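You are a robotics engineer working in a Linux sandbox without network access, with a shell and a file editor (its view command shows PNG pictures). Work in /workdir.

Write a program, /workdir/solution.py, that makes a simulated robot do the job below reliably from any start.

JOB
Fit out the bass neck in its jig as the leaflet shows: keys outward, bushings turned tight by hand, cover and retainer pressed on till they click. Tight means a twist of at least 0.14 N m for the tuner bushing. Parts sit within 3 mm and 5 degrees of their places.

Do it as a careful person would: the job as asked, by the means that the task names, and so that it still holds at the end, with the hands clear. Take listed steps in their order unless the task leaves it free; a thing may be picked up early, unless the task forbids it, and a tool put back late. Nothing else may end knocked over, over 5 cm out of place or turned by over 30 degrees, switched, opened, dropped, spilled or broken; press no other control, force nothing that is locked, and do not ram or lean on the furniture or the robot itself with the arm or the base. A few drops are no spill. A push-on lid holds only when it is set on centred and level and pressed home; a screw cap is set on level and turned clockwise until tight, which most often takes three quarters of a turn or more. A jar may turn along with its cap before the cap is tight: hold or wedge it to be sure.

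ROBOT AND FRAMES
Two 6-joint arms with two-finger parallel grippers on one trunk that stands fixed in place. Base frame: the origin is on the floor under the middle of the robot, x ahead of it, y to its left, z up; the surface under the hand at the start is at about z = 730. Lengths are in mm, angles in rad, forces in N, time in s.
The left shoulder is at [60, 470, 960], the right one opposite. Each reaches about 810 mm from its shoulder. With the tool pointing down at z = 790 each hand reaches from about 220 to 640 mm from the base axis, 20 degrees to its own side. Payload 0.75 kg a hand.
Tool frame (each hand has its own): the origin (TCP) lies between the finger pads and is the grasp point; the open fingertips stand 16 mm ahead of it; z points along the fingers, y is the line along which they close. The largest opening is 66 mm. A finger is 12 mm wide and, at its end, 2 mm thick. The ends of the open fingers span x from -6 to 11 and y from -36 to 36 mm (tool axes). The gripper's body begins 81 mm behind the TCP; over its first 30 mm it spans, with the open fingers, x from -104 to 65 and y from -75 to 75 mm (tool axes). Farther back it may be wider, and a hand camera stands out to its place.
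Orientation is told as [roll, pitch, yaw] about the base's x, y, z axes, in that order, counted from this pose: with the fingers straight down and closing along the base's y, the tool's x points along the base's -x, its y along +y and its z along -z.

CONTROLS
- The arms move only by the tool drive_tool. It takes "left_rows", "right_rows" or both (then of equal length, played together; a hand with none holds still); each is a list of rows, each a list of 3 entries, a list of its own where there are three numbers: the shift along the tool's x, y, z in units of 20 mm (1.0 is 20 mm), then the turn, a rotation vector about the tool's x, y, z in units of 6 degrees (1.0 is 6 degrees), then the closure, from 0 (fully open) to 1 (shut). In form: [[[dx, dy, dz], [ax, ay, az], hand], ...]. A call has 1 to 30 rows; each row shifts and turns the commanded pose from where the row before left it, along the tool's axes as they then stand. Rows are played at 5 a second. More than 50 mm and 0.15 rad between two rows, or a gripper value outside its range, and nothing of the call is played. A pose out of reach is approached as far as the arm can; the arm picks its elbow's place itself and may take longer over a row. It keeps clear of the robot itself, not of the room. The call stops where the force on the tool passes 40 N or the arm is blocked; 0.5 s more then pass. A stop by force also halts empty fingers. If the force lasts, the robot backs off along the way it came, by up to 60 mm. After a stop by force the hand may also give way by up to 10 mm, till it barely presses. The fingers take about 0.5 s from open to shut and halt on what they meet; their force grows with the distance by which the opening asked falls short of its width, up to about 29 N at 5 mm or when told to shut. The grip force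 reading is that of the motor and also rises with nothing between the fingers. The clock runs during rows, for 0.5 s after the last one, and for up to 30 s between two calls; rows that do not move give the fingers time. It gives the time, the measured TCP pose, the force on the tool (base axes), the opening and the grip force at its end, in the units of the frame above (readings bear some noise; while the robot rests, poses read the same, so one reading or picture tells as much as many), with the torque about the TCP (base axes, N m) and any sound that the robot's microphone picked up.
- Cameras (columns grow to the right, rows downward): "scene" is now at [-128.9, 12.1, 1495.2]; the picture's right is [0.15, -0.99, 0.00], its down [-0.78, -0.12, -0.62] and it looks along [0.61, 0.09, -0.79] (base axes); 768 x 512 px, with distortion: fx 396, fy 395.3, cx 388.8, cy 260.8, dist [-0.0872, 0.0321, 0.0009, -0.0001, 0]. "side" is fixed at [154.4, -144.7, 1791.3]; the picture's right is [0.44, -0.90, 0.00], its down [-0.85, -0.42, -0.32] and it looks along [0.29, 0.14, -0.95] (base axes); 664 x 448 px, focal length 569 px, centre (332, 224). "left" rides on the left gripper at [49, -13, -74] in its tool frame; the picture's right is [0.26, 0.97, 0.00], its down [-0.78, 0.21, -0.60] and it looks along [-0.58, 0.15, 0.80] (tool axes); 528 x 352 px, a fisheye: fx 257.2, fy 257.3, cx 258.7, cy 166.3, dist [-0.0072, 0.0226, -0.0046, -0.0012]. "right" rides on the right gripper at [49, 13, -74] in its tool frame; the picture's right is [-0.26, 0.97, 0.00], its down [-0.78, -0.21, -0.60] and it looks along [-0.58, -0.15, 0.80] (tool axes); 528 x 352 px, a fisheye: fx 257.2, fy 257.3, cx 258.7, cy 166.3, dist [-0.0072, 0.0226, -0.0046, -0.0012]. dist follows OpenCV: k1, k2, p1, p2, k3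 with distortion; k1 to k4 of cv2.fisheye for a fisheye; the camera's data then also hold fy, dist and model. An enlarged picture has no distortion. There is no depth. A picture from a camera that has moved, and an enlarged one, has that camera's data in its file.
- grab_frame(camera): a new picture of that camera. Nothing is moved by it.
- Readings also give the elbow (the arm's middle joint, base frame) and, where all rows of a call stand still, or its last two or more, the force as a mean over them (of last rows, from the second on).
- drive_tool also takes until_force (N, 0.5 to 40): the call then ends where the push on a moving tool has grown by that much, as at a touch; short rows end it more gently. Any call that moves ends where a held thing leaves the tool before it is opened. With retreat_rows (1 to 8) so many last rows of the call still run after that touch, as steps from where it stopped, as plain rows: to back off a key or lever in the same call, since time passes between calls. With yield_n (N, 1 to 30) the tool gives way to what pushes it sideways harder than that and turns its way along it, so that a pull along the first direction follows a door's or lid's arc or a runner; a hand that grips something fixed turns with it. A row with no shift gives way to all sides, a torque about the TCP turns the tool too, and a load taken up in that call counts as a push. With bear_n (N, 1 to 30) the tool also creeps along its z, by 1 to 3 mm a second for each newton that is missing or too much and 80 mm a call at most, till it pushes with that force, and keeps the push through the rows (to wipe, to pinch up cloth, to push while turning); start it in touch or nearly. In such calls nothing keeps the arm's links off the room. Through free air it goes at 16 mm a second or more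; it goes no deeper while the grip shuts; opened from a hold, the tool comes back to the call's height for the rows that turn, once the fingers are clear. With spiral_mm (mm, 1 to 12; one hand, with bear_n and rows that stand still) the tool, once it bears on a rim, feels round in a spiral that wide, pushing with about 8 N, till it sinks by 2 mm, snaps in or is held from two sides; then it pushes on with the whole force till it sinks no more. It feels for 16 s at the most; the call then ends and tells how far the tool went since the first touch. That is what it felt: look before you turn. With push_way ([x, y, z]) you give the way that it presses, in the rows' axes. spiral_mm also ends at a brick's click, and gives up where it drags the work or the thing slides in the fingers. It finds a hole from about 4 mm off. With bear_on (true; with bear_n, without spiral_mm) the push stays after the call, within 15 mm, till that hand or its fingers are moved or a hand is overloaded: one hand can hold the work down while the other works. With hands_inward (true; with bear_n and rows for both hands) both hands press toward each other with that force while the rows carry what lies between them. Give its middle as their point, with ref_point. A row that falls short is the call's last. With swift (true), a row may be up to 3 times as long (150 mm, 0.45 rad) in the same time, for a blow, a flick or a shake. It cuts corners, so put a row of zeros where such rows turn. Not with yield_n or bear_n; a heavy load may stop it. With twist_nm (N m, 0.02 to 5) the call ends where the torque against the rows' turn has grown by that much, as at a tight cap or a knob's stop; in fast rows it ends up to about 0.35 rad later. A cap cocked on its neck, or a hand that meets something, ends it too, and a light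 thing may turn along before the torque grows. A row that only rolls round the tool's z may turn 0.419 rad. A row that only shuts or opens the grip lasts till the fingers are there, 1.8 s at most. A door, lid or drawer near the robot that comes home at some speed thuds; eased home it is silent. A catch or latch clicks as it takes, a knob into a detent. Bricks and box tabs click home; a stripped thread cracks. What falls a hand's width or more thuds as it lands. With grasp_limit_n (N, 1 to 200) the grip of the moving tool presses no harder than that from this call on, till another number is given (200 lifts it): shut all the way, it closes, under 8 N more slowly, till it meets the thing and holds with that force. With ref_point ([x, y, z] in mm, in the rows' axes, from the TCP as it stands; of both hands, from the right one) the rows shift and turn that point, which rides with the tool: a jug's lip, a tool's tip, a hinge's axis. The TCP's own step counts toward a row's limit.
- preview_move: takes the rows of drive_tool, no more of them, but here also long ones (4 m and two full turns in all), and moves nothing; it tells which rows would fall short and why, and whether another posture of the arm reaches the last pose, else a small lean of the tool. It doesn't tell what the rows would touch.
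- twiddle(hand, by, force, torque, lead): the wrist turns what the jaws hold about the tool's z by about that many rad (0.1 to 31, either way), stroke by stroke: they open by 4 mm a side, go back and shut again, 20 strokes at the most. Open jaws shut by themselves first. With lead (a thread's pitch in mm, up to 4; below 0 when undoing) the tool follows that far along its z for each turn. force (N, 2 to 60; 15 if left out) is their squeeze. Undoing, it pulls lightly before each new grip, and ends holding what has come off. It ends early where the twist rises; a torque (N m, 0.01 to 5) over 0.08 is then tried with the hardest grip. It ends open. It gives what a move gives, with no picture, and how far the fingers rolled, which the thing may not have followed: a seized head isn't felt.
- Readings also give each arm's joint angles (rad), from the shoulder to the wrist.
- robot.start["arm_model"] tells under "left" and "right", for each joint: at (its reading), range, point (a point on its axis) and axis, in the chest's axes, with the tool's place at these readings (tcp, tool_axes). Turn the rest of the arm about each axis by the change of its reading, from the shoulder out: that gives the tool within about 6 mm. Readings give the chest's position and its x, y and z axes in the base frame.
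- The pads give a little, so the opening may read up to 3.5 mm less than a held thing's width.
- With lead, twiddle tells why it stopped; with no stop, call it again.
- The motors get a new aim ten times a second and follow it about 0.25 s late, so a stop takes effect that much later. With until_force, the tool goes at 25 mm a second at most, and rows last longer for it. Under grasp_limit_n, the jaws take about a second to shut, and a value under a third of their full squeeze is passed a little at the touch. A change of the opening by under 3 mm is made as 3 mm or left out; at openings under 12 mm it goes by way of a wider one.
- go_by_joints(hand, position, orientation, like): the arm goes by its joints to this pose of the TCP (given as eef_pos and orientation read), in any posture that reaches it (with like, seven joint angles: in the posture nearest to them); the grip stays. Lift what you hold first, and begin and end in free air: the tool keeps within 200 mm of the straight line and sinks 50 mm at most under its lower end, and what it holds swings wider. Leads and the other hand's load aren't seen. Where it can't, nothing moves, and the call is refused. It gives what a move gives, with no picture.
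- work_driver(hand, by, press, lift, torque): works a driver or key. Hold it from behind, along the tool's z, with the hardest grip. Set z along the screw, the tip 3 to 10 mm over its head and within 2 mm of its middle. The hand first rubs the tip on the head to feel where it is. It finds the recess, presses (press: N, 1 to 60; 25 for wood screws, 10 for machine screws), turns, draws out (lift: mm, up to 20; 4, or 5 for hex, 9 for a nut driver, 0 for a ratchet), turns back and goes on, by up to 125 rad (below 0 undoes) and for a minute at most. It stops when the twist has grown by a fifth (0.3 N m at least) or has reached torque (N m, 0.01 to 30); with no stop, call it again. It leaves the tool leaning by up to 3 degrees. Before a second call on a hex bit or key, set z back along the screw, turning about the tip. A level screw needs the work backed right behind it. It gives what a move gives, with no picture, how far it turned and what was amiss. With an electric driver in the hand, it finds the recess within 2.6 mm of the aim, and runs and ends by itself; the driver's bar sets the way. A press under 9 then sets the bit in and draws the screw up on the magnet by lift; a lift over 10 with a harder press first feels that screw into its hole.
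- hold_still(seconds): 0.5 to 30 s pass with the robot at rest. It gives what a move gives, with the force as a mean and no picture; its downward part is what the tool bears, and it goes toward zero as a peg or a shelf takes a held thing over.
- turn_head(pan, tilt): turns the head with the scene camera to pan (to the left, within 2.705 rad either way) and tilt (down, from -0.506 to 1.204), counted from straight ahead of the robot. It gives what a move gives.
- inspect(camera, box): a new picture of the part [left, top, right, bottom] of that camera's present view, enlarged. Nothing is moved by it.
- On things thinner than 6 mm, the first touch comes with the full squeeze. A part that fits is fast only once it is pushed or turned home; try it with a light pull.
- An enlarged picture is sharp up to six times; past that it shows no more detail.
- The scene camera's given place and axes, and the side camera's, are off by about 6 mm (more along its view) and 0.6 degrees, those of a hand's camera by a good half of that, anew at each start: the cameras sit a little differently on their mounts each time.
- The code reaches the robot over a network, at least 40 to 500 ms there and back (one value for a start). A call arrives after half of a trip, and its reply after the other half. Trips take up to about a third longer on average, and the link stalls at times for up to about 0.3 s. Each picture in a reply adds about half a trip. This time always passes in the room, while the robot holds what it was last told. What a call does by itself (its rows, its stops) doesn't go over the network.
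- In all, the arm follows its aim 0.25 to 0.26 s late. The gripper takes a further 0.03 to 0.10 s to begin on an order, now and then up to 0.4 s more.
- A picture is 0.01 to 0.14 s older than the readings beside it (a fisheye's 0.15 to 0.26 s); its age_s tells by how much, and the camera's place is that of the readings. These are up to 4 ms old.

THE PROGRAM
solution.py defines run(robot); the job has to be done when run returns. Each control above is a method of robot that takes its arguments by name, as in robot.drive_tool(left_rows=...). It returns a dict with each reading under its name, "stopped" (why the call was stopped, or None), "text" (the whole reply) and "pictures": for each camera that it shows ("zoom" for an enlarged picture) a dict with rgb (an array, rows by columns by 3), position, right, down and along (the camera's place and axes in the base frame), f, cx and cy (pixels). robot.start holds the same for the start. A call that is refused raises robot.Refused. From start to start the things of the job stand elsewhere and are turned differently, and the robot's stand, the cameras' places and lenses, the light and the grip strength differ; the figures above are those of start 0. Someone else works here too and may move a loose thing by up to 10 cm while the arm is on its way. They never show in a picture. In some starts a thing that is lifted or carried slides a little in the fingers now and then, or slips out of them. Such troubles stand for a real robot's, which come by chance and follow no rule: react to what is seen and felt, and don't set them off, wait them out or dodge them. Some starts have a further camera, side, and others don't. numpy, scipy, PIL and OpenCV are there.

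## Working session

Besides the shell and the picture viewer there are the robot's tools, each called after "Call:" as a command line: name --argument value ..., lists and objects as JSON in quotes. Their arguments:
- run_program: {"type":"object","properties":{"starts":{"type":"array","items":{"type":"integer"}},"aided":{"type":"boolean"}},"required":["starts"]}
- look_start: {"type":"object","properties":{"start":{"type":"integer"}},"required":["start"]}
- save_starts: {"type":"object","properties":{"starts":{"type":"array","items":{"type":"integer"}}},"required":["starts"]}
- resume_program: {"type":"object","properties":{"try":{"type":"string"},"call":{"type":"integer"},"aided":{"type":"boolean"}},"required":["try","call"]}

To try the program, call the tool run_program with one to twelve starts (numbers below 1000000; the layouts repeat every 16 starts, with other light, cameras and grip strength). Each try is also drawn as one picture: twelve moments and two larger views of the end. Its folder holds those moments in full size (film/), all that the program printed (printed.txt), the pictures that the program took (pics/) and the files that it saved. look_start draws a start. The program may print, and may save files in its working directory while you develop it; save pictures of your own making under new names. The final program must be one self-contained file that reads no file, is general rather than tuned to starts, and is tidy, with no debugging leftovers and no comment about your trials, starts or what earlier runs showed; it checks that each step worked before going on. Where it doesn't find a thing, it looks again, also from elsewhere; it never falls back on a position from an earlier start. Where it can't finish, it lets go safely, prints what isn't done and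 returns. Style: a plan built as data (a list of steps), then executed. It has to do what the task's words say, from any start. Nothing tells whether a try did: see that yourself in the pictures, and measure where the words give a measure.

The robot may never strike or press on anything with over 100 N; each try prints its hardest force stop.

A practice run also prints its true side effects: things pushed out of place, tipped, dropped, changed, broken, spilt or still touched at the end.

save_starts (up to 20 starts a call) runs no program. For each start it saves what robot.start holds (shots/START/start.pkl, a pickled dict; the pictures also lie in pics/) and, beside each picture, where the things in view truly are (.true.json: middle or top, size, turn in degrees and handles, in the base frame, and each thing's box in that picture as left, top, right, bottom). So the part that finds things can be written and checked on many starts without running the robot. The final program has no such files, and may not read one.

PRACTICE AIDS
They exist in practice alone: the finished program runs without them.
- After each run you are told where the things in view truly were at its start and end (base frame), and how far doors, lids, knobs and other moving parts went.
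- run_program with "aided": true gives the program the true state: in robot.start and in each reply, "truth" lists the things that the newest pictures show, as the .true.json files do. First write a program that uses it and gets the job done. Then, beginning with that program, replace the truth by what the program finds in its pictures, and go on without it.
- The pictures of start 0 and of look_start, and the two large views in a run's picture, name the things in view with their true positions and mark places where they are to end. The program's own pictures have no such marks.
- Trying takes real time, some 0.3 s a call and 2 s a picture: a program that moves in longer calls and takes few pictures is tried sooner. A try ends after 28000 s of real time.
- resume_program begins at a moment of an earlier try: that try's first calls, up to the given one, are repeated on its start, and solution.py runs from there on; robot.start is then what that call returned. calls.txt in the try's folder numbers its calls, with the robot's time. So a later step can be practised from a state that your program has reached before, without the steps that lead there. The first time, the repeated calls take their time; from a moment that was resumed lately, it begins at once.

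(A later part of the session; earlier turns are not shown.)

```bash
cd /workdir; cat src/m_job.py src/n_run.py; cat dev/harness.py
```

```text
# -------------------------------------------------------------------- the job

POCKETS = [at(JIG_X + x, y, POCKET_Z, 0 if x > 0 else np.pi) for x, y in HOLES]
NECK_HOME, HEADSTOCK = at(JIG_X, 0, NECK_Z), np.array([0, -255.0, 0])
ASSEMBLY = joined([(SHAPES["neck"], NECK_HOME)] + [(SHAPES["tuner"], T) for T in POCKETS])
SIDINGS = [(x, y, 0) for y in range(-365, -466, -20) for x in range(10, 231, 22)] + [(228, -120, 0), (228, -70, 0)]
# How far a fitted part may be seen to stand and to lean from its goal (mm, degrees).
SLACK = {"tuner": (1.5, 3.5), "washer": (2.8, 15), "nut": (2.0, 4.5), "cover": (2.5, 8), "retainer": (2.5, 10)}


def sits(part, goal, ease=1.0):
    (shift, tilt), miss = ease * np.array(SLACK[part.kind]), gap(goal, part.T)[:3]
    return (length(miss * (1, 1, 1 if miss[2] > 0 else 0.3)) < shift and angle_between(goal[:3, 2], part.T[:3, 2]) < tilt * DEG
            and abs(wrap(yaw_of(part.T) - yaw_of(goal), 2 * np.pi / KINDS[part.kind].folds)) < 8 * DEG)


def covered(points):
    """Whether any of these points lies under or close beside the neck and its tuners once they are in the jig."""
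    return min(ASSEMBLY.clearance(ring(points[:, :2], z), 20.0).min() for z in (21.0, 35.0)) < 8


class Fitter(Hands):
    """The steps of the leaflet. Each raises Trouble unless it is seen to have worked."""

    def __init__(self, robot):
        super().__init__(robot)
        self.threaded, self.clicks_due = None, {}

    def recover(self, lost):
        """Let go with both hands, and look anew for a part that is lost or was held."""
        for arm in self.arms.values():
            lost = arm.held or lost
            if not arm.parked:
                with contextlib.suppress(Trouble, self.robot.Refused):
                    self.let_go(arm)
        self.allow_drift(1.2)
        if lost:
            self.threaded = None
            with contextlib.suppress(Trouble, self.robot.Refused):
                self.refind(lost)

    def accept(self, arm, part, goal, ease=1.0):
        """Count a part as fitted only if it is seen at its goal."""
        part.fitted = False
        self.see(arm, part, spread(3, 3, 8, 8))
        if not sits(part, goal, ease):
            raise Trouble(f"the {part.kind} does not sit right")
        part.fitted = True

    def in_place(self, kind, goals):
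        """Whether the next part of a kind sits at one of these goals already; it then counts as fitted."""
        part = self.find(kind)
        part.fitted = any(sits(part, goal) for goal in goals)
        return part.fitted

    def vacant(self, kind, goals):
        taken = [part.T[:2, 3] for part in self.parts(kind, True)]
        return [T for T in goals if all(length(T[:2, 3] - place) > 20 for place in taken)]

    def clear_jig(self):
        """Move aside the parts that the keys or the neck would cover."""
        for _ in range(8):
            part = next((thing for thing in self.things if thing.kind in LOOSE and thing.kind != "tuner" and not thing.fitted
                         and covered(apply(thing.T, thing.shape.corners))), None)
            if part is None:
                return
            if not part.sure:
                self.examine(part.kind, part.centre * (1, 1, 0))
                continue
            spots = [T for T in self.roomy(SIDINGS, part) if not covered(ring(circle(30, *T[:2, 3]), 0))]
            arm, _, goal = self.bring(part.kind, [T @ rest for T in spots[:4] for rest in KINDS[part.kind].rests([Z])[:12]])
            self.set_down(arm, goal)
        raise Trouble("the jig is not clear")

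    def fit_tuner(self):
        goals = self.vacant("tuner", POCKETS)
        if self.in_place("tuner", goals):
            return
        arm, part, goal = self.bring("tuner", goals)
        self.seat(arm, goal, PLATE_Z - POCKET_Z, (2.3, 2.0))
        arm.follow(arm.line(self.holding_at(arm, goal), 2), pushing(3))
        self.release(arm, goal, spread(0.5, 1.5, 3, 1.5))
        self.accept(arm, part, goal)

    def recheck(self, *kinds):
        """Look again at the fitted parts of these kinds; one that has left its place counts as loose again."""
        for part in [part for kind in kinds for part in self.parts(kind, True)]:
            self.accept(self.face(part.centre, 80), part, part.T, 1.4)

    def neck_is_home(self, arms=None):
        """Whether the neck is seen to lie in the jig at both of its ends."""
        def worst():
            return max(length(apply(self.neck.T, end) - apply(NECK_HOME, end)) / most
                       for end, most in ((HEADSTOCK, 1.6), (290 * Y, 3.0)))

        if worst() < 3:
            for swing in (-70, 70, 0):
                self.visit(apply(NECK_HOME, HEADSTOCK + HEAD_Z * Z), 70, swing, 0, arms=arms, size=300)
        return worst() < 1

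    def fit_neck(self):
        self.find("neck")
        if not self.neck_is_home():
            if self.neck.T[0, 3] < JIG_X - 60:
                self.recheck("tuner")
            if not self.neck_is_home([self.lay_neck()]):
                raise Trouble("the neck does not sit right")
        self.neck.fitted = True

    def lay_neck(self):
        """One hand holds the neck where it balances; the other, which is returned, watches the holes meet the posts."""
        arm, neck, goal = self.bring("neck", [NECK_HOME])
        head, rim = apply(goal, HEADSTOCK), POCKET_Z + POST_TOP - NECK_Z
        watcher, T = self.vantage(head + 50 * Z, 70, 0, -15, [other for other in self.arms.values() if other is not arm], 45)
        watcher.closure, watcher.parked = 0.0, False
        self.cross(watcher, T)
        self.bearings(watcher, head, 300, neck)

        def watch():
            self.check_hold(arm, apply(neck.T, HEADSTOCK + HEAD_Z * Z), watcher, 300)
            return apply(neck.T, HEADSTOCK) - head

        arm.move(self.holding_at(arm, pose(goal[:3, :3], neck.T[:3, 3] * (1, 1, 0)), NECK_Z + rim + 19), 8)
        self.check_hold(arm, size=340)
        arm.follow(arm.paced([arm.q, *arm.line(self.holding_at(arm, goal, rim + 19), 30)], 12))
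        watch()
        for attempt in range(6):
            arm.settle(self.holding_at(arm, goal, rim + 11), 1.2, 3, apply(self.belief[neck], HEADSTOCK))
            if length(watch()[:2]) < 2.0:
                arm.move(self.holding_at(arm, goal, rim - 12), 5)
                height = watch()[2]
                if height < rim - 2.5:
                    break
                arm.move(shifted(arm.tool, 22 * Z), 6)
        else:
            raise Trouble("the neck does not go over the posts")
        for attempt in range(8):
            if height > 5 and attempt < 3:
                arm.follow(arm.line(self.holding_at(arm, goal, 1), 4), pushing(2 * attempt))
            else:
                arm.stir(self.holding_at(arm, goal), 1.2 + 0.3 * attempt, pushing(4))
            height = watch()[2]
            if height < 1.2:
                break
        self.release(arm, goal, about(head, goal, (0.7, 0.7, 2, 0.3, 0.5, 0.1)))
        self.bearings(arm, neck.centre, 340)
        return watcher

    def posts(self, kind, height, turns):
        """The poses at this height on the posts that have no part of this kind yet."""
        return self.vacant(kind, [at(*tuner.T[:2, 3], height, turn) for tuner in self.parts("tuner", True) for turn in turns])

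    def slide_on(self, arm, goal, height):
        """Put the held part over its post and down to so high above the goal, as far as the fingers allow."""
        part = arm.held
        self.seat(arm, goal, POCKET_Z + POST_TOP - goal[2, 3], (3.0, 2.7), 2.5)
        height = max(height, self.free_rise(arm, goal))
        for attempt in range(5):
            arm.move(self.holding_at(arm, goal, max(height, part.T[2, 3] - goal[2, 3] - 12) - 0.7), 3)
            above = part.T[2, 3] - goal[2, 3]
            if above < height + 2 + 0.5 * attempt:
                return
            if arm.force[2] > 3:
                arm.stir(self.holding_at(arm, goal, above - 2), 1.5, pushing(1))
        raise Trouble(f"the {part.kind} sticks on its post")

    def fit_washer(self):
        goals = self.posts("washer", FACE_Z, [0])
        if self.in_place("washer", goals):
            return
        arm, part, goal = self.bring("washer", goals)
        self.slide_on(arm, goal, 0.0)
        self.release(arm, goal, spread(1.0, 0.5, 1, 1))
        self.accept(arm, part, goal)

    def height_of(self, arm, part, goal):
        """How far a bushing is seen to stand above its goal."""
        part.put(pose(rz(yaw_of(part.T)), goal[:3, 3] + 5 * Z), spread(0.4, 4, 1, 15))
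        self.see(arm, part)
        return part.T[2, 3] - goal[2, 3]

    def fit_bushing(self):
        """Put a bushing on a post, unless one is loose there already, and turn it tight."""
        if self.threaded is None:
            arm, part, goal = self.bring("bushing", self.posts("bushing", FACE_Z + WASHER_Z - TUBE_Z, TURNS[:4]))
            self.slide_on(arm, goal, TUBE_Z + 0.5)
            self.release(arm, shifted(goal, 7.5 * Z), spread(0.4, 3, 1, 10))
            self.threaded = arm, part, goal
        arm, part, goal = self.threaded
        spanner = Spanner(self, arm, goal)
        for attempt in itertools.count():
            height = self.height_of(arm, part, goal)
            if height < 6.5:
                break
            if attempt == 8:
                raise Trouble("a bushing does not pass its washer")
            spanner.jiggle(yaw_of(part.T))
        spanner.tighten(yaw_of(part.T), height)
        if self.height_of(arm, part, goal) > 1.8:
            raise Trouble("a bushing is not down on its washer")
        part.fitted, self.threaded = True, None

    def insert(self, kind, goals, rim, sinks):
        """Put a part into its hole in the neck, whose rim it meets so high above its goal."""
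        arm, part, goal = self.bring(kind, goals)
        self.seat(arm, goal, rim, sinks)
        arm.follow(arm.line(self.holding_at(arm, goal, self.free_rise(arm, goal)), 2), pushing(3))
        self.release(arm, goal, spread(0.4, 1.5, 2, 1))
        return arm, part, goal

    def fit_nut(self):
        goals = [self.neck.T @ at(0, NUT_Y, SLOT_Z, turn) for turn in (0, np.pi)]
        if not self.in_place("nut", goals):
            self.accept(*self.insert("nut", goals, BOARD_Z - SLOT_Z, (3.5, 1.5)))

    def click_in(self, kind, home, rim, sinks):
        clicks, goal = self.clicks_due.setdefault(kind, self.clicks + 1), self.neck.T @ home
        if self.clicks >= clicks and self.in_place(kind, [goal]):
            return
        arm, part, goal = self.insert(kind, [goal], rim, sinks)
        self.see(arm, part, spread(3, 3, 8, 8))
        if length(gap(goal, part.T)[:3] * (1, 1, 0.4)) > 2:
            raise Trouble(f"the {kind} is not in its hole")
        arm = self.press(part, clicks)
        if self.clicks < clicks:
            raise Trouble(f"the {kind} does not click")
        part.put(goal, spread(0.4, 1, 1, 1))
        self.accept(arm, part, goal)

    def fit_cover(self):
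        self.click_in("cover", at(0, COVER_Y, HEAD_Z - TAB_Z), TAB_Z, (3.0, 0.5))

    def fit_retainer(self):
        self.click_in("retainer", at(*RETAINER_XY, HEAD_Z - PIN_Z), PIN_Z, (3.0, 1.5))

    def check_all(self):
        self.recheck("nut", "cover", "retainer")
# ------------------------------------------------------------------- the plan

# A step with a kind is done as long as so many parts of that kind are fitted; any other, once it has worked.
Step = collections.namedtuple("Step", "name action kind count", defaults=(None, 1))
FIVE = range(1, 6)
PLAN = [
    Step("find the jig, the neck and the parts", Fitter.survey),
    Step("clear the jig", Fitter.clear_jig),
    *(Step(f"set tuner {k} in its pocket, key outward", Fitter.fit_tuner, "tuner", k) for k in FIVE),
    Step("lay the neck over the posts", Fitter.fit_neck, "neck"),
    *(Step(f"put washer {k} on its post", Fitter.fit_washer, "washer", k) for k in FIVE),
    *(Step(f"turn bushing {k} tight", Fitter.fit_bushing, "bushing", k) for k in FIVE),
    Step("set the nut in its slot", Fitter.fit_nut, "nut"),
    Step("press the cover on", Fitter.fit_cover, "cover"),
    Step("press the retainer on", Fitter.fit_retainer, "retainer"),
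    Step("see that the small parts still sit", Fitter.check_all),
]
ATTEMPTS = 6


def attempt(fitter, step):
    """Whether a step works; if not, both hands let go."""
    fitter.allow_drift(0.3)
    try:
        step.action(fitter)
    except (Trouble, fitter.robot.Refused) as trouble:
        print(f"Could not {step.name}: {trouble}.")
        fitter.recover(getattr(trouble, "lost", None))
        return False
    return True


def run(robot):
    fitter, worked, tries = Fitter(robot), set(), collections.Counter()
    while True:
        undone = [step for step in PLAN if (len(fitter.parts(step.kind, True)) < step.count if step.kind else step not in worked)]
        if not undone or tries[undone[0]] == ATTEMPTS:
            break
        tries[undone[0]] += 1
        if attempt(fitter, undone[0]):
            worked.add(undone[0])
    with contextlib.suppress(Trouble, robot.Refused):
        fitter.park_both()
    print("Not done: " + "; ".join(step.name for step in undone) + "." if undone else "The neck is fitted out.")
# ------------------------------------------------------------ dev harness
import pickle, os, sys, time, types
np.set_printoptions(precision=2,suppress=True,linewidth=200)
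class Proxy:
    def __init__(s,robot): s.robot=robot; s.start=robot.start; s.Refused=robot.Refused; s.calls=0; s.truth=robot.start.get('truth'); s.t=robot.start['t']
    def __getattr__(s,name):
        f=getattr(s.robot,name)
        def call(**k):
            r=f(**k); s.calls+=1; s.last=r; s.truth=r.get('truth') or s.truth; s.t=r.get('t',s.t)
            if name in('inspect','grab_frame'): p=next(iter(r['pictures'].values())); s.picture={**p,'rgb':cv2.imencode('.png',np.asarray(p['rgb']))[1]}
            for line in r['text'].split('\n'):
                if any(w in line.lower() for w in ('sound','click','thud','crack','heard')): print('   [%d] %s'%(s.calls,line[:200]))
            return r
        return call
class _P(pickle.Pickler):
    def persistent_id(s,o):
        if isinstance(o,Proxy): return ('robot',)
        if isinstance(o,Shape):
            for k,v in SHAPES.items():
                if v is o: return ('shape',k)
        if isinstance(o,(type,types.FunctionType)) and globals().get(o.__name__) is o and o.__module__==Shape.__module__: return ('g',o.__name__)
class _U(pickle.Unpickler):
    def persistent_load(s,p): return s.robot if p[0]=='robot' else SHAPES[p[1]] if p[0]=='shape' else globals()[p[1]]
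def checkpoint(cell,name,**extra):
    rb=cell.robot
    with open(f'state_{name}.pkl','wb') as f: _P(f).dump((cell,extra,rb.calls,rb.start,rb.truth))
    print(f'-- checkpoint {name} call {rb.calls} t {rb.t}')
def restore(robot,path):
    with open(path,'rb') as f:
        u=_U(f); u.robot=robot; cell,extra,robot.calls,robot.start,robot.truth=u.load()
    for a in cell.arms.values():
        if a.trim.ndim==2: a.trim=np.zeros(6); a.synced=True
        a.phase=getattr(a,'phase',0.); a.clicks=getattr(a,'clicks',0); a.oriented=getattr(a,'oriented',True)
    if not hasattr(cell,'leads'):
        cell.leads=[]; cell.kit_place=None; cell.neck=cell.things[[t.kind for t in cell.things].index('neck')]
        for t in cell.things: t.sure=True
    cell.mishap=getattr(cell,'mishap',None); cell.grips_tried=getattr(cell,'grips_tried',[]); cell.threaded=getattr(cell,'threaded',None); cell.clicks_due=getattr(cell,'clicks_due',{}); cell.white=getattr(cell,'white',np.full(3,205.,np.float32))
    return cell,extra
def drive(robot,steps=None,state=None,attempts=5,skip=False):
    import traceback
    rb=Proxy(robot); f=restore(rb,'/workdir/runs/'+state)[0] if state else Fitter(rb); done=[]; worked={0,1} if state else set(); tries=collections.Counter()
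    try:
        while True:
            todo=[k for k in (steps or range(len(PLAN))) if (len(f.parts(PLAN[k].kind,True))<PLAN[k].count if PLAN[k].kind else k not in worked)]
            if not todo: break
            k=todo[0]
            if tries[k]==attempts:
                print(f'!! gave up at step {k} call {rb.calls}')
                if not skip or k<8: break
                steps=[j for j in steps if j!=k]; continue
            tries[k]+=1
            print(f'#### step {k} {PLAN[k][0]} call {rb.calls} t {rb.t}')
            if attempt(f,PLAN[k]): worked.add(k); checkpoint(f,str(k)); done.append(f'{k}:{rb.calls}')
        f.park_both()
    except Exception: print('!! '+traceback.format_exc()[-700:])
    print('== done',*done[-3:],'t',rb.t,'cpu %.0f'%time.process_time()); return f
_recover=Fitter.recover
def _rec(s,lost):
    print(f'!!   at call {s.robot.calls}'); _recover(s,lost); checkpoint(s,f'r{s.robot.calls}')
Fitter.recover=_rec
def dots(view,items,txt=None):
    im=view.rgb[...,::-1].copy()
    for shape,T,others in items:
        t=Trace(view,shape,T,others,most=1200)
        if not len(t.uv): continue
        for u,q in zip(t.uv,t.support()):
            cv2.circle(im,(int(u[0]*16),int(u[1]*16)),10,(255,255,0) if q>.4 else (0,0,255),-1,cv2.LINE_AA,4)
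    if txt: cv2.putText(im,txt,(5,15),0,.5,(0,255,255))
    return im
def shot(cell,view,txt=''):
    items=[(t.shape,t.T,[(o.shape,o.T) for o in cell.things if o is not t]) for t in cell.things]
    cv2.imwrite(f'ov_{cell.robot.calls:04d}.jpg',dots(view,items,f'{cell.robot.calls} {txt}'),[1,88])
def six(g): return '['+' '.join('%.2f'%v for v in g[:3])+' | '+' '.join('%.1f'%(v/DEG) for v in g[3:])+']'
def truth_list(rb,n):
    out=[]
    for t in (rb.truth['things'] if isinstance(rb.truth,dict) else rb.truth):
        c=np.array(t['centre'])-(n[0],n[1],740); z=t['foot_top_z'][0]-740; y=t['yaw']*DEG; k=t['name'].split()[-1]
        if k=='tuner': y+=np.pi/2; c=c-rz(y)@(21.3,-6.8,0)
        if k in('nut','neck'): y+=np.pi/2
        out.append((k,at(c[0],c[1],z,y),t))
    return out
def truth_setup(cell):
    rb=cell.robot; things=rb.truth['things'] if isinstance(rb.truth,dict) else rb.truth
    cell.n=n=[t['centre'] for t in things if 'neck' in t['name']][0][:2]
    for a in cell.arms.values(): a.stand(inv(at(n[0],n[1],740)))
    for k,T,t in truth_list(rb,n):
        if t['tilt']<3: cell.things.append(Thing(k,cell.belief,T,spread(1,.1,.1,.3 if k=='neck' else 3)))
def traced(cls,name,show):
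    f=getattr(cls,name)
    def g(s,*a,**k):
        pre=show(s,None,True,*a,**k); r=f(s,*a,**k); show(s,(r,pre),False,*a,**k); return r
    setattr(cls,name,g)
_line=[]
def _measure(s,r,before,view,thing,*a,**k):
    if before: return thing.T.copy()
    f,T0=r
    if f.span>120 or thing.kind not in('kit','neck'): _line.append(f'{thing.kind}:{f.score:.2f}/{f.span:.0f}'+('' if f.found else '!')+(' d'+six(gap(T0,thing.T)) if thing.kind!='kit' and length(gap(T0,thing.T)*[1,1,1,30,30,30])>.8 else ''))
    s._view=view
    if k.get('shape'): s._in=1; _look(s,None,False,view.arm); _line.clear()
def _look(s,r,before,arm,*a,**k):
    if before: _line.clear(); s._in=getattr(s,'_in',0)+1; return
    s._in-=1
    if not s._in:
        print(f'  [{s.robot.calls}] look {arm.hand[0]}',*_line); shot(s,s._view); v=s._view; del s._view
        pickle.dump(dict(T=v.T,blind=np.packbits(v.blind),pic=s.robot.picture,things=[(t.kind,t.T,t.sure,t.fitted) for t in s.things]),open(f'view_{s.robot.calls:04d}.pkl','wb'))
def _examine(s,r,before,kind,foot):
    if before: return time.process_time(),s.robot.calls,list(s.things)
    new=[t for t in s.things if t not in r[1][2]]
    print(f'[{s.robot.calls}] examine {kind}',foot.round(),'->',[(t.kind,t.T[:3,3].round(1),'up',t.T[2,:3].round(2),round(yaw_of(t.T)/DEG)) for t in new],_line[-1:],f'calls {s.robot.calls-r[1][1]} cpu {time.process_time()-r[1][0]:.1f}')
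    if hasattr(s,'_view'): shot(s,s._view,'examined'); del s._view
def _survey(s,r,before):
    if before: return time.process_time()
    print(f'[{s.robot.calls}] t={s.robot.t} survey cpu {time.process_time()-r[1]:.0f} neck',six(gap(np.eye(4),s.neck.T)))
    for k in LOOSE: print('    ',k,*[f'{l.worth:.0f}{"*" if l.thing else ""}@({l.foot[0]:.0f},{l.foot[1]:.0f},{l.foot[2]:.0f})' +(f't{np.degrees(np.arccos(np.clip(l.T[2,2],-1,1))):.0f}' if l.T[2,2]<.99 else '') for l in s.leads if l.kind==k])
def _settle(s,r,before,T,*a,**k):
    if before: return s.robot.calls
    print(f'  [{s.robot.calls}] settle {s.robot.calls-r[1]}x',gap(T,s.tool)[:3])
def _move(s,r,before,T,*a,**k):
    if not before: print(f'  [{s.robot.calls}] move',gap(T,s.tool)[:3],'F',s.force)
_jl=[]
def _follow(s,r,before,path,wrench=0.,*a,**k):
    if before: return s.q.copy(),s.trim.copy()
    if not _jl: _jl.append(open('joints.pkl','wb'))
    pickle.dump(dict(call=s.robot.calls,t=s.robot.t,hand=s.hand,q0=r[1][0],trim=r[1][1],path=np.array(path),wrench=wrench,load=s.load.copy(),q=s.q.copy(),aim=joints_for(s.hand,s.aim)[0],F=s.force,M=s.moment,w=s.width,held=s.held and s.held.kind,by=sys._getframe(2).f_code.co_name,stop=r[0]),_jl[0]); _jl[0].flush()
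    if not before and (np.any(wrench) or a or 'width' in k or sys._getframe(2).f_code.co_name=='pick'): print(f'  [{s.robot.calls}] push',gap(s.place_of(path[-1]),s.tool)[:3],'F',s.force,'w',s.width,'Mz %.2f'%(-s.moment@tool_reading(s.reply,s.hand)[:3,2]),'STOP' if r[0] else '')
def _grip(s,r,before,w,*a,**k):
    if not before: print(f'  [{s.robot.calls}] grip {w:.0f} ->',s.width,s.reply[s.hand+'_finger_force'])
def _plan(s,r,before,*a,**k):
    if before: return time.process_time()
    if r[0] is None: print('plan: none'); return
    c=r[0]; U=s.part.T@c.grip; V=c.goal@c.grip; tl=lambda U:round(angle_between(U[:3,2],-Z)/DEG*np.sign(-U[2,0]))
    print(f'[{s.cell.robot.calls}] t={s.cell.robot.t} plan {s.part.kind} {c.arm.hand} final={c.final} from',s.part.T[:3,3].round(),'to',c.goal[:3,3].round(),f'tilt {tl(U)} {tl(V)} st {[round(float(joints_for(c.arm.hand,inv(c.arm.base)@W)[1])) for W in (U,V)]} w={c.pinch.width} d={c.pinch.depth} poor={c.poor} cpu {time.process_time()-r[1]:.1f}')
def _span(s,r,before,*a):
    if not before: s.cell._spanner=s; print(f'  spanner {s.arm.hand} tilt {s.tilt/DEG:.0f} from {s.start/DEG:.0f} to {s.end/DEG:.0f} stretch',[round(float(joints_for(s.arm.hand,inv(s.arm.base)@s.tool(y))[1])) for y in (s.start,(s.start+s.end)/2,s.end)])
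def _shove(s,r,before,part,least):
    if not before and r[0]: print(f'[{s.robot.calls}] shove',r[0])
for _c,_n,_f in ((Hands,'shove',_shove),(Spanner,'__init__',_span),(Cell,'measure',_measure),(Cell,'look',_look),(Cell,'bearings',_look),(Scout,'examine',_examine),(Scout,'survey',_survey),(Arm,'settle',_settle),(Arm,'move',_move),(Arm,'follow',_follow),(Arm,'grip',_grip),(Planner,'plan',_plan)): traced(_c,_n,_f)
PLAN[0]=PLAN[0]._replace(action=Fitter.survey)
import builtins
_log=[]
def print(*a,**k):
    if not _log: _log.append(open('log.txt','w',buffering=1))
    builtins.print(*a,**k,file=_log[0])
    if str(a[0]).startswith(('==','!!','Could not','Not done','The neck')): builtins.print(*a,**k)
```

```bash
cd /workdir; cat dev/sub.py dev/lg dev/lf dev/ov dev/id2.py dev/pl.py; cat dev/e28.py; cat dev/flat.py
```

```text
def _p(f): return '/workdir/'+(f if '.' in f else f'src/{f}.py')
def sub(f,a,b):
    f=_p(f); s=open(f).read(); assert s.count(a)==1,(f,a,s.count(a)); open(f,'w').write(s.replace(a,b))
def cut(f,a,b,new):
    """replace from marker a up to (not including) marker b (None = end)"""
    f=_p(f); s=open(f).read(); assert s.count(a)==1,(f,a,s.count(a)); i=s.index(a); j=len(s) if b is None else s.index(b,i+1); open(f,'w').write(s[:i]+new+s[j:])
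#!/usr/bin/env python
# lg RUN a b [regex to drop]: log lines between two calls
import sys,re,glob
a,b=int(sys.argv[2]),int(sys.argv[3]); drop=sys.argv[4] if len(sys.argv)>4 else '^$'; n=0
for l in open(sorted(glob.glob("/workdir/runs/"+sys.argv[1]+"*"))[0]+'/log.txt'):
    m=re.match(r'\s*\[(\d+)\]',l) or re.search(r'call (\d+)',l)
    if m: n=int(m[1])
    if a<=n<=b and not re.search(drop,l) and 'checkpoint' not in l: print(re.sub(r'\s+',' ',l).replace('[ ','[').replace(' ]',']').replace('array','').strip()[:170])
#!/bin/bash
cd /workdir; dev/lg $1 $2 $3 | grep -vE "settle|\] move|^ *\[[0-9]+\] look [lr]( kit:[^ ]*)?( neck:[^ ]*( d\[[^]]*\])?)? *$" | sed "s/'up', //; s/\[(//; s/ cpu.*//; s/, /,/g" | cut -c1-${4:-170}
#!/usr/bin/env python
# ov RUN [first last [cols [size]]] or ov RUN n1,n2,n3 : montage of overlays -> /tmp/a.png
import sys,glob,cv2,re
exec(open('/workdir/dev/plot.py').read())
d=sorted(glob.glob("/workdir/runs/"+sys.argv[1]+"*"))[0]; fs=sorted(glob.glob(d+'/ov_*.jpg')); num=lambda f:int(re.findall(r'ov_(\d+)',f)[0]); a=sys.argv[2:]
if a and ',' in a[0]: want=[int(x) for x in a[0].split(',') if x]; fs=[f for f in fs if num(f) in want]; a=[0,0]+a[1:]
elif a: fs=[f for f in fs if int(a[0])<=num(f)<=int(a[1])]
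cols=int(a[2]) if len(a)>2 else 4; size=int(a[3]) if len(a)>3 else 400
ims=[cv2.imread(f) for f in fs[:24]]; ims=[cv2.resize(i,None,fx=size/i.shape[1],fy=size/i.shape[1],interpolation=cv2.INTER_AREA) for i in ims]
grid(ims,min(cols,len(ims)),'/tmp/a.png'); print([num(f) for f in fs])
exec(open('/workdir/dev/lib.py').read())
cases=[('056_start408',948,'bushing',(0,98,0)),('056_start408',986,'bushing',(1,105,0)),('056_start407',400,'washer',(72,62,8)),('056_start407',682,'washer',(74,61,8)),
('056_start403',839,'cover',(-44,-471,0)),('056_start403',845,'cover',(-44,-469,0)),('056_start403',851,'cover',(-44,-469,0)),('056_start409',886,'cover',(150,-233,42)),('056_start409',898,'cover',(150,-233,42))]
_cred=credible
def credible(one,views,known,least):
    r=_cred(one,views,known,least)
    traces=[Trace(v,one.shape,match(v,one.shape,one.T,spread(1.5,1.5,.3,.3)*(one.shape.radius/35)**2,known).T,known) for v in views]
    out.append((one.score,f'   {one.kind} {one.T[:3,3].round(1)} {one.T[2,:3].round(2)} foot {one.foot[2]:.1f} lvl {one.level} s {one.score:.2f} w {one.worth:.0f} per {[round(rate([t])[0],2) for t in traces if len(t.uv)]} {r}')); return r
for run,c,kind,foot in cases[int(sys.argv[1])::2]:
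    vs=[v for v in saved_all(run,c-4,c)][-2:]; out=[]
    known=[(SHAPES[k],T) for k,T,sure,f in vs[0].things if sure or k not in LOOSE]
    for v in vs: explain(v,known)
    t0=time.time(); s=identified(vs,np.array(foot,float),kind,[],known)
    print(run,c,kind,'->',[(o.T[:3,3].round(1),o.T[2,:3].round(2)) for o in s[:1]],f'{time.time()-t0:.0f}s')
    for _,l in sorted(out,reverse=True)[:6]: print(l)
# offline planning of random fallen parts: pl.py KIND N [seed]
exec(open('/workdir/dev/off.py').read())
print_=print; print=lambda *a,**k: None if str(a[0]).startswith(('[',' ','plan')) else print_(*a,**k)
def chain_of(f,part,goals):
    s=''
    for _ in range(7):
        j=Planner(f,part).plan(goals)
        if j is None: return s+f' !FAIL{part.T[:3,3].round()}{part.T[2,:3].round(1)}'
        sl=[round(angle_between((T@j.grip)[:3,2],-Z)/DEG) for T in (part.T,j.goal)]
        s+=f' {j.arm.hand[0].upper()}{sl[0]}>{sl[1]}:{max(joints_for(j.arm.hand,inv(j.arm.base)@T@j.grip)[1] for T in (part.T,j.goal))/10:.0f}c{j.pinch.cost}'+'~'*int(j.poor)
        T=j.goal; tilt=angle_between(T[:3,2],Z)/DEG; s+=f'({tilt:.0f})'
        if j.final: return s
        if 1<tilt<26: T=at(T[0,3],T[1,3],foot_of(part.shape,T)[2],yaw_of(T))
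        if part.kind=="nut" and 100<tilt<130: T=T@rx(0)[[0,1,2]].T if 0 else at(T[0,3],T[1,3],foot_of(part.shape,T)[2],yaw_of(T))@resting(part.shape,Y*np.sign(T[2,1]))
        part.put(T,np.eye(6)*.01)
    return s+' !LOOP'
def goals_of(f,kind):
    return dict(tuner=lambda:f.vacant('tuner',POCKETS),nut=lambda:[NECK_HOME@at(0,NUT_Y,SLOT_Z,a) for a in (0,np.pi)],cover=lambda:[NECK_HOME@at(0,COVER_Y,HEAD_Z-TAB_Z)],retainer=lambda:[NECK_HOME@at(*RETAINER_XY,HEAD_Z-PIN_Z)],
      washer=lambda:f.posts('washer',FACE_Z,[0]),bushing=lambda:f.posts('bushing',FACE_Z+WASHER_Z-TUBE_Z,TURNS[:4]))[kind]()
if __name__=='__main__' and len(sys.argv)>2:
    kind=sys.argv[1]; rng=np.random.default_rng(int(sys.argv[3]) if len(sys.argv)>3 else 0)
    for n in range(int(sys.argv[2])):
        L=rng.integers(16); f,_=restore(Proxy(R()),f'/workdir/dev/state_L{L}.pkl')
        if kind!='tuner':
            f.forget(f.parts('tuner')); f.neck.put(NECK_HOME,np.eye(6)*.01)
            for g in POCKETS: t=Thing('tuner',f.belief,g,np.eye(6)); t.fitted=True; f.things.append(t)
        if not f.parts(kind): continue
        part=f.parts(kind)[0]; up=KINDS[kind].lies[rng.integers(len(KINDS[kind].lies))]
        for k in range(500):
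            x,y=(rng.uniform(30,260),rng.uniform(-200,200)) if kind=='tuner' else (rng.uniform(-50,250),rng.uniform(-440,-60))
            T=None
            for z in (0,POCKET_Z,PLATE_Z):
                U=at(x,y,z,rng.uniform(0,7))@resting(part.shape,up); P=apply(U,part.shape.corners); low=P[P[:,2]<z+.3]
                if f.clearance(P+.4*Z,part,2.).min()>0 and f.clearance(low-Z,part,2.).max()<0 and not covered(P)&(kind!='tuner'): T=U
            if T is not None: break
        part.put(T,np.eye(6)*.01); t0=time.time(); s=f'L{L} {T[:3,3].round()} up{np.round(up,1)} yaw{yaw_of(T)/DEG:.0f}'
        print(s,chain_of(f,part,goals_of(f,kind)),f'{time.time()-t0:.0f}s',flush=True)
def probe(rb,arm,qs,tag):
    aim=arm.aim; rows=[]; path=[chain(arm.hand,np.array(q))[0] for q in qs]
    for T in path:
        step=inv(aim)@T; rows.append([(step[:3,3]/20).tolist(),(rotvec(step[:3,:3])/(6*DEG)).tolist(),0.0]); aim=T
    try: r=rb.robot.preview_move(**{arm.hand+'_rows':rows}); txt=r['text']
    except rb.Refused as e: txt='refused '+str(e)
    print('probe',tag,'room',[round(float(elbow_room(arm.hand,T))) for T in path],'\n   ',txt[:900])
def run(robot):
    import traceback
    rb=Proxy(robot); f=Fitter(rb)
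    for k in range(3):
        if attempt(f,PLAN[0]): break
    checkpoint(f,'0'); f.park_both()
    if '401' in os.getcwd() or '413' in os.getcwd():
        L,R=f.arms['left'],f.arms['right']
        for a,end,tag in ((L,[1.21,.78,1.5,-1,.61,-.57],'408a'),(L,[1.18,.8,1.4,-.57,1.31,-1.31],'408b'),(R,[1.2,.7,1.54,-.68,.68,-1.69],'406')):
            e=np.array(end); lo=e.copy(); lo[0]=0.9
            probe(rb,a,list(np.linspace(a.q,lo,9)[1:])+[np.r_[q,e[1:]] for q in np.arange(0.95,1.41,0.025)],tag)
        e=np.array([.85,.25,2.4,-.06,.5,-.01]); lo=e+(0,0,-.2,0,.2,0)
        probe(rb,R,list(np.linspace(R.q,lo,9)[1:])+[e+np.array([0,0,d,0,-d,0]) for d in np.arange(-.1,.11,.0125)],'415')
    arm=f.arms['right']; rng=np.random.default_rng(int(abs(arm.base[0,3])*1000)%100000); sh=apply(arm.base,shoulder('right'))
    spot=min([np.array((70.,y,0)) for y in range(-140,-39,5)],key=lambda p:abs(length((p-sh)[:2])-545))
    for k in range(3):
        try:
            a,part,goal=f.bring('washer',[at(*spot)]); f.set_down(a,goal); break
        except Trouble as e: print('Could not',e); f.recover(e.lost)
    log=open('trials.txt','w',buffering=1); n=0
    while n<20 and rb.calls<430:
        try:
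            part=min(f.parts('washer'),key=lambda p:length(p.T[:3,3]-spot))
            if length(part.T[:3,3]-spot)>40 or not part.sure: 
                part=f.examine('washer',spot)
                if part is None: f.mishap=spot; f.look_round('washer'); continue
            tilt=rng.choice([0,0,10,10,20,30,-10,-20]); force=rng.choice([4,6,12]); new=n%2; off=rng.choice([0,2]); c=part.T[:3,3]*(1,1,0)
            sg=np.sign(tilt) or 1; back=4.6*np.clip(tilt/11.5,-1,1)
            def tool_for(c,yaw): return tool_at(c+0.2*Z+off*sg*(tilt!=0)*rz(yaw)@X,yaw,tilt*DEG)@at(-TIP[0]-back,0,-TIP[2])
            yaws=[y for y in arm.heading(c)+np.arange(0,360,10)*DEG if f.room(shifted(tool_for(c,y),4*Z),44,part,cap=3)>2]
            cost=arm.strain(np.array([tool_for(c,y) for y in yaws])); yaw=yaws[cost.argmin()]
            if cost.min()>6: continue
            n+=1
            pinch=KINDS['washer'].pinches[1]; opening=21.5+20; arm.closure=1-opening/OPENING
            f.travel(arm,shifted(tool_for(c,yaw),24*Z)); f.look(arm,c,part,ON_THE_FLAT); c=part.T[:3,3]*(1,1,0)
            arm.settle(shifted(tool_for(c,yaw),8*Z),1.0,2); f.look(arm,c,part,ON_THE_FLAT); c=part.T[:3,3]*(1,1,0); T=tool_for(c,yaw)
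            arm.follow(arm.line(shifted(T,-Z),5),pushing(4)); z1=gap(T,arm.tool)[2]; F1=arm.force[2]
            if new:
                if F1<4: arm.follow([arm.joints(shifted(T,-2*Z))]*2,pushing(6)); z1=gap(T,arm.tool)[2]; F1=arm.force[2]
                U=shifted(T,z1*Z)
                arm.follow([arm.joints(shifted(U,h*Z)) for h in (5,8,8,5,2.5,0.5,-0.5)],pushing(2.5))
            way=rz(yaw)@X*sg; miss=gap(T,arm.tool); F=arm.force.copy()
            f.look(arm,c,part,ON_THE_FLAT); seen=gap(tool_for(part.T[:3,3]*(1,1,0),yaw),arm.tool)
            arm.grip(0,force); w=arm.width; miss2=gap(T,arm.tool); ff=arm.reply['right_finger_force']
            row=[tilt,force,new,off,z1,F1,miss[:3]@way,miss[:3]@T[:3,1],miss[2],seen[:3]@way,seen[:3]@T[:3,1],miss[3:]@way/DEG,F[2],length(F[:2]),w,ff,joints_for('right',inv(arm.base)@T)[1]]
            if 17<w<23:
                inside=inv(arm.tool)@part.T; inside[1,3]-=apply(inside,pinch.point)[1]
                part.put(inside,about(apply(inside,pinch.point),inside,(1,.3,.7,.8,4,3)),arm); arm.held,arm.job,arm.taken_at=part,Carry(arm,inv(inside),pinch,None,False,False),arm.tool
                try:
                    stage=-1; arm.move(shifted(arm.tool,22*Z),6); stage=-2; arm.grip(0); stage=-3; f.check_hold(arm)
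                    corner=apply(arm.tool,(TIP[0]+back,0,TIP[2])); d=part.T[:3,3]-corner
                    row+=[1,d@way,d[2],angle_between(part.T[:3,2],Z)/DEG,arm.width]
                    arm.move(f.holding_at(arm,at(*spot),2.5),8); f.release(arm,at(*spot),spread(2,.1,.2,3))
                except Trouble as e:
                    row+=[stage,0,0,0,arm.width]; arm.held=None; part.put(at(*c),spread(4,.1,.2,3)); arm.jump(shifted(T,28*Z))
            else:
                row+=[0,0,0,0,0]; arm.grip(35); arm.move(shifted(arm.tool,25*Z),9); part.put(part.T,spread(4,.1,.2,3))
            log.write(' '.join('%.2f'%v for v in row)+'\n')
        except (Trouble,rb.Refused) as e: print('trouble',e); log.write(f'# {tilt} {force} {new} {off} {e}\n'); f.recover(None)
        except Exception: print('!! '+traceback.format_exc()[-500:]); break
    print('== done',rb.calls,rb.t)
import glob,re,sys
for f in sorted(glob.glob('runs/0[4-9]*_start*/log.txt')):
    L=open(f).read().split('\n')
    for i,l in enumerate(L):
        m=re.search(r'\[(\d+)\].* plan washer (\w+) final=\w+ from \[\s*(\S+)\s+(\S+)\s+(\S+)\].*tilt (\S+) \S+ st \[(\d+).* d=(\S+)',l)
        if not m or float(m[5])>3: continue
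        push=[];grips=[];out='?'
        for k in L[i+1:i+60]:
            if ' plan ' in k: out='replan';break
            if 'push' in k and not grips: push.append(re.search(r'push (\[.*?\]) F (\[.*?\])',k).group(1,2))
            if '] grip 0' in k: grips.append(k.split('->')[1].strip())
            if k.startswith('Could not'): out='FAIL '+k.split(': ',1)[-1][:45];break
            if re.search(r'\] grip [1-9]',k): out='ok';break
        print(f[5:-8].replace('_start','/'),m[1],m[2][0],m[3],m[4],m[5],'t',m[6],'st',m[7],'n',len(push),push[-1][0] if push else '',push[-1][1] if push else '',grips,out)
```

```bash
cd /workdir; for s in 401 403 407 408 409 413 415; do echo == $s; grep -E "Could not|gave up" runs/056_start$s/log.txt | cut -c1-200; done; for s in 400 404 405 406 414; do echo == $s; grep -E "Could not|gave up" runs/056_start$s/log.txt | cut -c1-200; done
```

```text
== 401
Could not put washer 2 on its post: stopped in row 12 (right hand): the held thing left the tool; the commanded pose is now the measured one.
Could not put washer 5 on its post: stopped in row 20 (right hand): the held thing left the tool; the commanded pose is now the measured one.
Could not put washer 5 on its post: stopped in row 4 (right hand): the held thing left the tool; the commanded pose is now the measured one.
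Could not put washer 5 on its post: the fingers did not close on the washer.
Could not put washer 5 on its post: the fingers did not close on the washer.
!! gave up at step 12 call 626
== 403
Could not set tuner 1 in its pocket, key outward: the tuner does not sit right.
Could not press the cover on: no way is seen to carry the cover.
Could not press the cover on: no way is seen to carry the cover.
Could not press the cover on: the cover is not in its hole.
Could not press the cover on: a place is out of reach.
!! gave up at step 19 call 901
== 407
Could not put washer 2 on its post: stopped in row 5 (right hand): the held thing left the tool; the commanded pose is now the measured one.
Could not put washer 2 on its post: a washer is not where it was seen.
Could not put washer 5 on its post: no washer is found.
Could not put washer 5 on its post: no washer is found.
Could not put washer 5 on its post: the fingers did not close on the washer.
Could not put washer 5 on its post: no way is seen to carry the washer.
!! gave up at step 12 call 954
== 408
Could not turn bushing 3 tight: stopped in row 4 (right hand): the held thing left the tool; the commanded pose is now the measured one.
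Could not turn bushing 5 tight: left hand out of reach, approached as far as the arm can.
Could not turn bushing 5 tight: left hand out of reach, approached as far as the arm can.
Could not turn bushing 5 tight: no bushing is found.
Could not turn bushing 5 tight: no bushing is found.
!! gave up at step 17 call 1148
== 409
Could not find the jig, the neck and the parts: the left hand's camera does not make out the jig.
Could not set tuner 3 in its pocket, key outward: a tuner is not where it was seen.
Could not set tuner 4 in its pocket, key outward: stopped in row 6 (left hand): the held thing left the tool; the commanded pose is now the measured one.
Could not press the cover on: stopped in row 26 (right hand): the held thing left the tool; the commanded pose is now the measured one.
Could not press the cover on: no way is seen to carry the cover.
Could not press the cover on: no way is seen to carry the cover.
Could not press the cover on: stopped in row 4 (right hand): the held thing left the tool; the commanded pose is now the measured one.
!! gave up at step 19 call 921
== 413
Could not put washer 3 on its post: stopped in row 4 (right hand): the held thing left the tool; the commanded pose is now the measured one.
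Could not put washer 3 on its post: the fingers did not close on the washer.
Could not put washer 3 on its post: stopped in row 4 (right hand): the held thing left the tool; the commanded pose is now the measured one.
Could not put washer 3 on its post: stopped in row 4 (right hand): the held thing left the tool; the commanded pose is now the measured one.
!! gave up at step 10 call 438
== 415
Could not press the cover on: right hand out of reach, approached as far as the arm can.
Could not press the cover on: right hand out of reach, approached as far as the arm can.
Could not press the cover on: right hand out of reach, approached as far as the arm can.
Could not press the cover on: right hand out of reach, approached as far as the arm can.
!! gave up at step 19 call 802
== 400
Could not set tuner 3 in its pocket, key outward: the tuner is not in the fingers as it should be.
Could not set tuner 4 in its pocket, key outward: a tuner is not where it was seen.
Could not put washer 4 on its post: stopped in row 29 (right hand): the held thing left the tool; the commanded pose is now the measured one.
Could not put washer 4 on its post: stopped in row 4 (right hand): the held thing left the tool; the commanded pose is now the measured one.
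== 404
Could not set tuner 1 in its pocket, key outward: stopped in row 7 (left hand): the held thing left the tool; the commanded pose is now the measured one.
== 405
== 406
Could not set the nut in its slot: right hand out of reach, approached as far as the arm can.
== 414
```

```bash
cd /workdir; cat runs/057_start*/trials.txt | grep -v '#' | awk '$2==12 {printf "tilt %4d new %d off %d z1 %5.2f F1 %5.1f | along %5.2f cl %5.2f z %5.2f Fz %5.1f w %5.1f ff %4.1f st %d -> %d  %5.2f %5.2f %4.1f\n",$1,$3,$4,$5,$6,$7,$8,$9,$13,$15,$16,$17,$18,$19,$20,$21}' | sort -k4,4 -k6,6 -k2,2n; ls runs/057_start*/trials.txt
```

```text
tilt  -20 new 0 off 0 z1  1.00 F1   9.5 | along -0.49 cl  0.41 z  1.00 Fz   9.5 w  20.7 ff  9.6 st 468 -> 1   0.56 -0.68  0.2
tilt  -20 new 0 off 0 z1  1.01 F1   9.3 | along -1.45 cl -1.27 z  1.01 Fz   9.3 w  20.8 ff  9.8 st 563 -> 1   1.63 -0.55  1.1
tilt  -10 new 0 off 0 z1  0.62 F1  10.2 | along -0.15 cl -0.46 z  0.62 Fz  10.2 w  20.7 ff  9.6 st 492 -> 1  -1.34 -0.66  2.3
tilt  -10 new 0 off 0 z1 -0.10 F1   7.8 | along -0.12 cl -0.12 z -0.10 Fz   7.8 w  20.9 ff 10.0 st 580 -> 1   1.02 -0.89  1.8
tilt    0 new 0 off 0 z1 -0.01 F1   8.8 | along  0.06 cl  0.82 z -0.01 Fz   8.8 w  20.9 ff  9.9 st 549 -> 1   1.58  0.04  2.1
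tilt   10 new 0 off 0 z1  0.34 F1   1.7 | along  0.01 cl -0.61 z  0.34 Fz   1.7 w  20.7 ff 10.5 st 561 -> 1   1.08 -0.34  0.6
tilt   10 new 0 off 0 z1  0.36 F1   9.9 | along -1.86 cl  0.75 z  0.36 Fz   9.9 w  20.9 ff 10.1 st 522 -> 1  -0.01 -0.19  0.9
tilt   10 new 0 off 0 z1  0.61 F1   6.5 | along -1.89 cl  0.01 z  0.61 Fz   6.5 w  20.7 ff  9.7 st 490 -> 1   1.68 -0.35  0.7
tilt   10 new 0 off 0 z1 -0.01 F1   6.3 | along -0.53 cl  0.95 z -0.01 Fz   6.3 w  20.9 ff  9.3 st 588 -> 1   0.50 -0.55  0.6
tilt   10 new 0 off 0 z1 -0.11 F1   6.7 | along -0.80 cl -0.27 z -0.11 Fz   6.7 w  20.9 ff 10.3 st 588 -> 1  -0.00 -0.14  0.6
tilt   10 new 0 off 0 z1 -0.11 F1  13.0 | along -1.78 cl  0.74 z -0.11 Fz  13.0 w  20.9 ff  9.4 st 586 -> 1   0.95  0.16  0.7
tilt   20 new 0 off 0 z1  0.30 F1   7.6 | along -1.10 cl  1.75 z  0.30 Fz   7.6 w  20.8 ff  9.8 st 565 -> 1   0.98 -0.20  0.7
tilt   20 new 0 off 0 z1  0.78 F1   8.3 | along -0.56 cl  0.66 z  0.78 Fz   8.3 w  20.9 ff  9.9 st 488 -> 1  -0.63 -0.80  0.7
tilt   30 new 0 off 0 z1  0.68 F1  10.4 | along -0.48 cl -0.12 z  0.68 Fz  10.4 w  20.7 ff  9.9 st 464 -> 1   0.21 -0.44  1.0
tilt  -20 new 0 off 2 z1  1.05 F1   8.7 | along -0.98 cl  0.38 z  1.05 Fz   8.7 w  20.8 ff  8.9 st 567 -> 1  -1.16 -0.86  0.3
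tilt  -20 new 0 off 2 z1  1.18 F1   8.0 | along  0.05 cl  0.16 z  1.18 Fz   8.0 w  20.7 ff  9.5 st 468 -> 1  -1.38 -0.88  1.1
tilt  -10 new 0 off 2 z1  0.92 F1   2.4 | along -1.82 cl -1.18 z  0.92 Fz   2.4 w  20.7 ff 10.7 st 561 -> 1  -2.00 -0.57  2.2
tilt  -10 new 0 off 2 z1  0.95 F1   8.3 | along -1.59 cl  0.22 z  0.95 Fz   8.3 w  20.9 ff  9.8 st 522 -> 1  -3.33 -0.72  3.1
tilt   10 new 0 off 2 z1  0.28 F1   8.5 | along -3.27 cl -0.31 z  0.28 Fz   8.5 w  20.7 ff 10.8 st 565 -> 1   0.83 -0.42  0.4
tilt   10 new 0 off 2 z1  0.33 F1   4.9 | along -1.79 cl -0.19 z  0.33 Fz   4.9 w   0.0 ff 21.8 st 564 -> 0   0.00  0.00  0.0
tilt   30 new 0 off 2 z1  1.15 F1   2.4 | along -0.55 cl  0.14 z  1.15 Fz   2.4 w  20.8 ff  9.7 st 533 -> 1  -1.54 -0.54  0.3
tilt  -20 new 1 off 0 z1  0.89 F1  10.2 | along  0.10 cl -0.69 z  1.18 Fz   0.8 w  20.7 ff 11.8 st 525 -> 1   1.91 -0.36  1.7
tilt  -10 new 1 off 0 z1  0.83 F1   9.1 | along -0.83 cl  0.59 z  0.94 Fz   4.1 w  20.9 ff 10.1 st 518 -> 1   0.17 -0.79  2.0
tilt  -10 new 1 off 0 z1  0.98 F1  11.8 | along -0.11 cl -0.12 z  0.75 Fz   4.0 w  20.9 ff  9.8 st 519 -> 1  -0.05 -0.78  2.1
tilt    0 new 1 off 0 z1  0.26 F1   8.9 | along -0.75 cl -0.24 z  2.55 Fz   0.9 w   0.0 ff 20.2 st 589 -> 0   0.00  0.00  0.0
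tilt    0 new 1 off 0 z1 -0.08 F1  12.1 | along -0.51 cl  0.48 z  0.00 Fz   5.6 w  20.7 ff  9.8 st 522 -> -1   0.00  0.00  0.0
tilt   10 new 1 off 0 z1  0.13 F1   8.7 | along -0.97 cl  0.18 z  0.40 Fz   1.3 w   0.0 ff 25.0 st 588 -> 0   0.00  0.00  0.0
tilt   10 new 1 off 0 z1  0.66 F1   9.5 | along -0.33 cl -0.05 z  0.74 Fz   2.3 w  20.7 ff  9.8 st 492 -> 1   0.84 -0.19  0.5
tilt   20 new 1 off 0 z1  0.41 F1   9.7 | along -0.39 cl -0.55 z  0.74 Fz   0.3 w  21.3 ff  9.0 st 491 -> 1   0.14 -0.30  0.8
tilt   20 new 1 off 0 z1  0.57 F1   8.2 | along  0.14 cl -0.71 z  1.07 Fz   1.0 w  20.8 ff 10.6 st 565 -> 1   0.38 -0.54  0.5
tilt  -20 new 1 off 2 z1  1.06 F1  12.9 | along -1.14 cl -0.81 z  1.17 Fz   3.1 w  20.8 ff  9.6 st 565 -> 1  -0.85 -1.31  1.1
tilt  -10 new 1 off 2 z1  0.58 F1   9.7 | along -1.13 cl -0.25 z  0.35 Fz   9.9 w   0.0 ff  6.8 st 585 -> 0   0.00  0.00  0.0
tilt  -10 new 1 off 2 z1  0.99 F1   8.7 | along -1.46 cl -0.02 z  2.09 Fz   1.6 w   0.0 ff 21.8 st 561 -> 0   0.00  0.00  0.0
tilt    0 new 1 off 2 z1  0.16 F1   5.9 | along -1.45 cl -0.26 z  0.28 Fz   4.2 w  20.7 ff  9.2 st 522 -> 1   0.12 -0.40  2.6
tilt    0 new 1 off 2 z1  0.32 F1   8.2 | along  1.45 cl  0.25 z  0.72 Fz   0.9 w  20.7 ff 10.9 st 589 -> 1  -0.43 -1.27  2.3
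tilt   10 new 1 off 2 z1  0.12 F1   9.7 | along  0.14 cl  0.80 z  0.27 Fz   5.8 w   0.0 ff 25.4 st 591 -> 0   0.00  0.00  0.0
tilt   30 new 1 off 2 z1  0.24 F1   8.1 | along -0.01 cl  1.59 z  0.47 Fz   4.0 w   0.0 ff 15.0 st 526 -> 0   0.00  0.00  0.0
runs/057_start212/trials.txt
runs/057_start334/trials.txt
runs/057_start401/trials.txt
runs/057_start407/trials.txt
runs/057_start413/trials.txt
```

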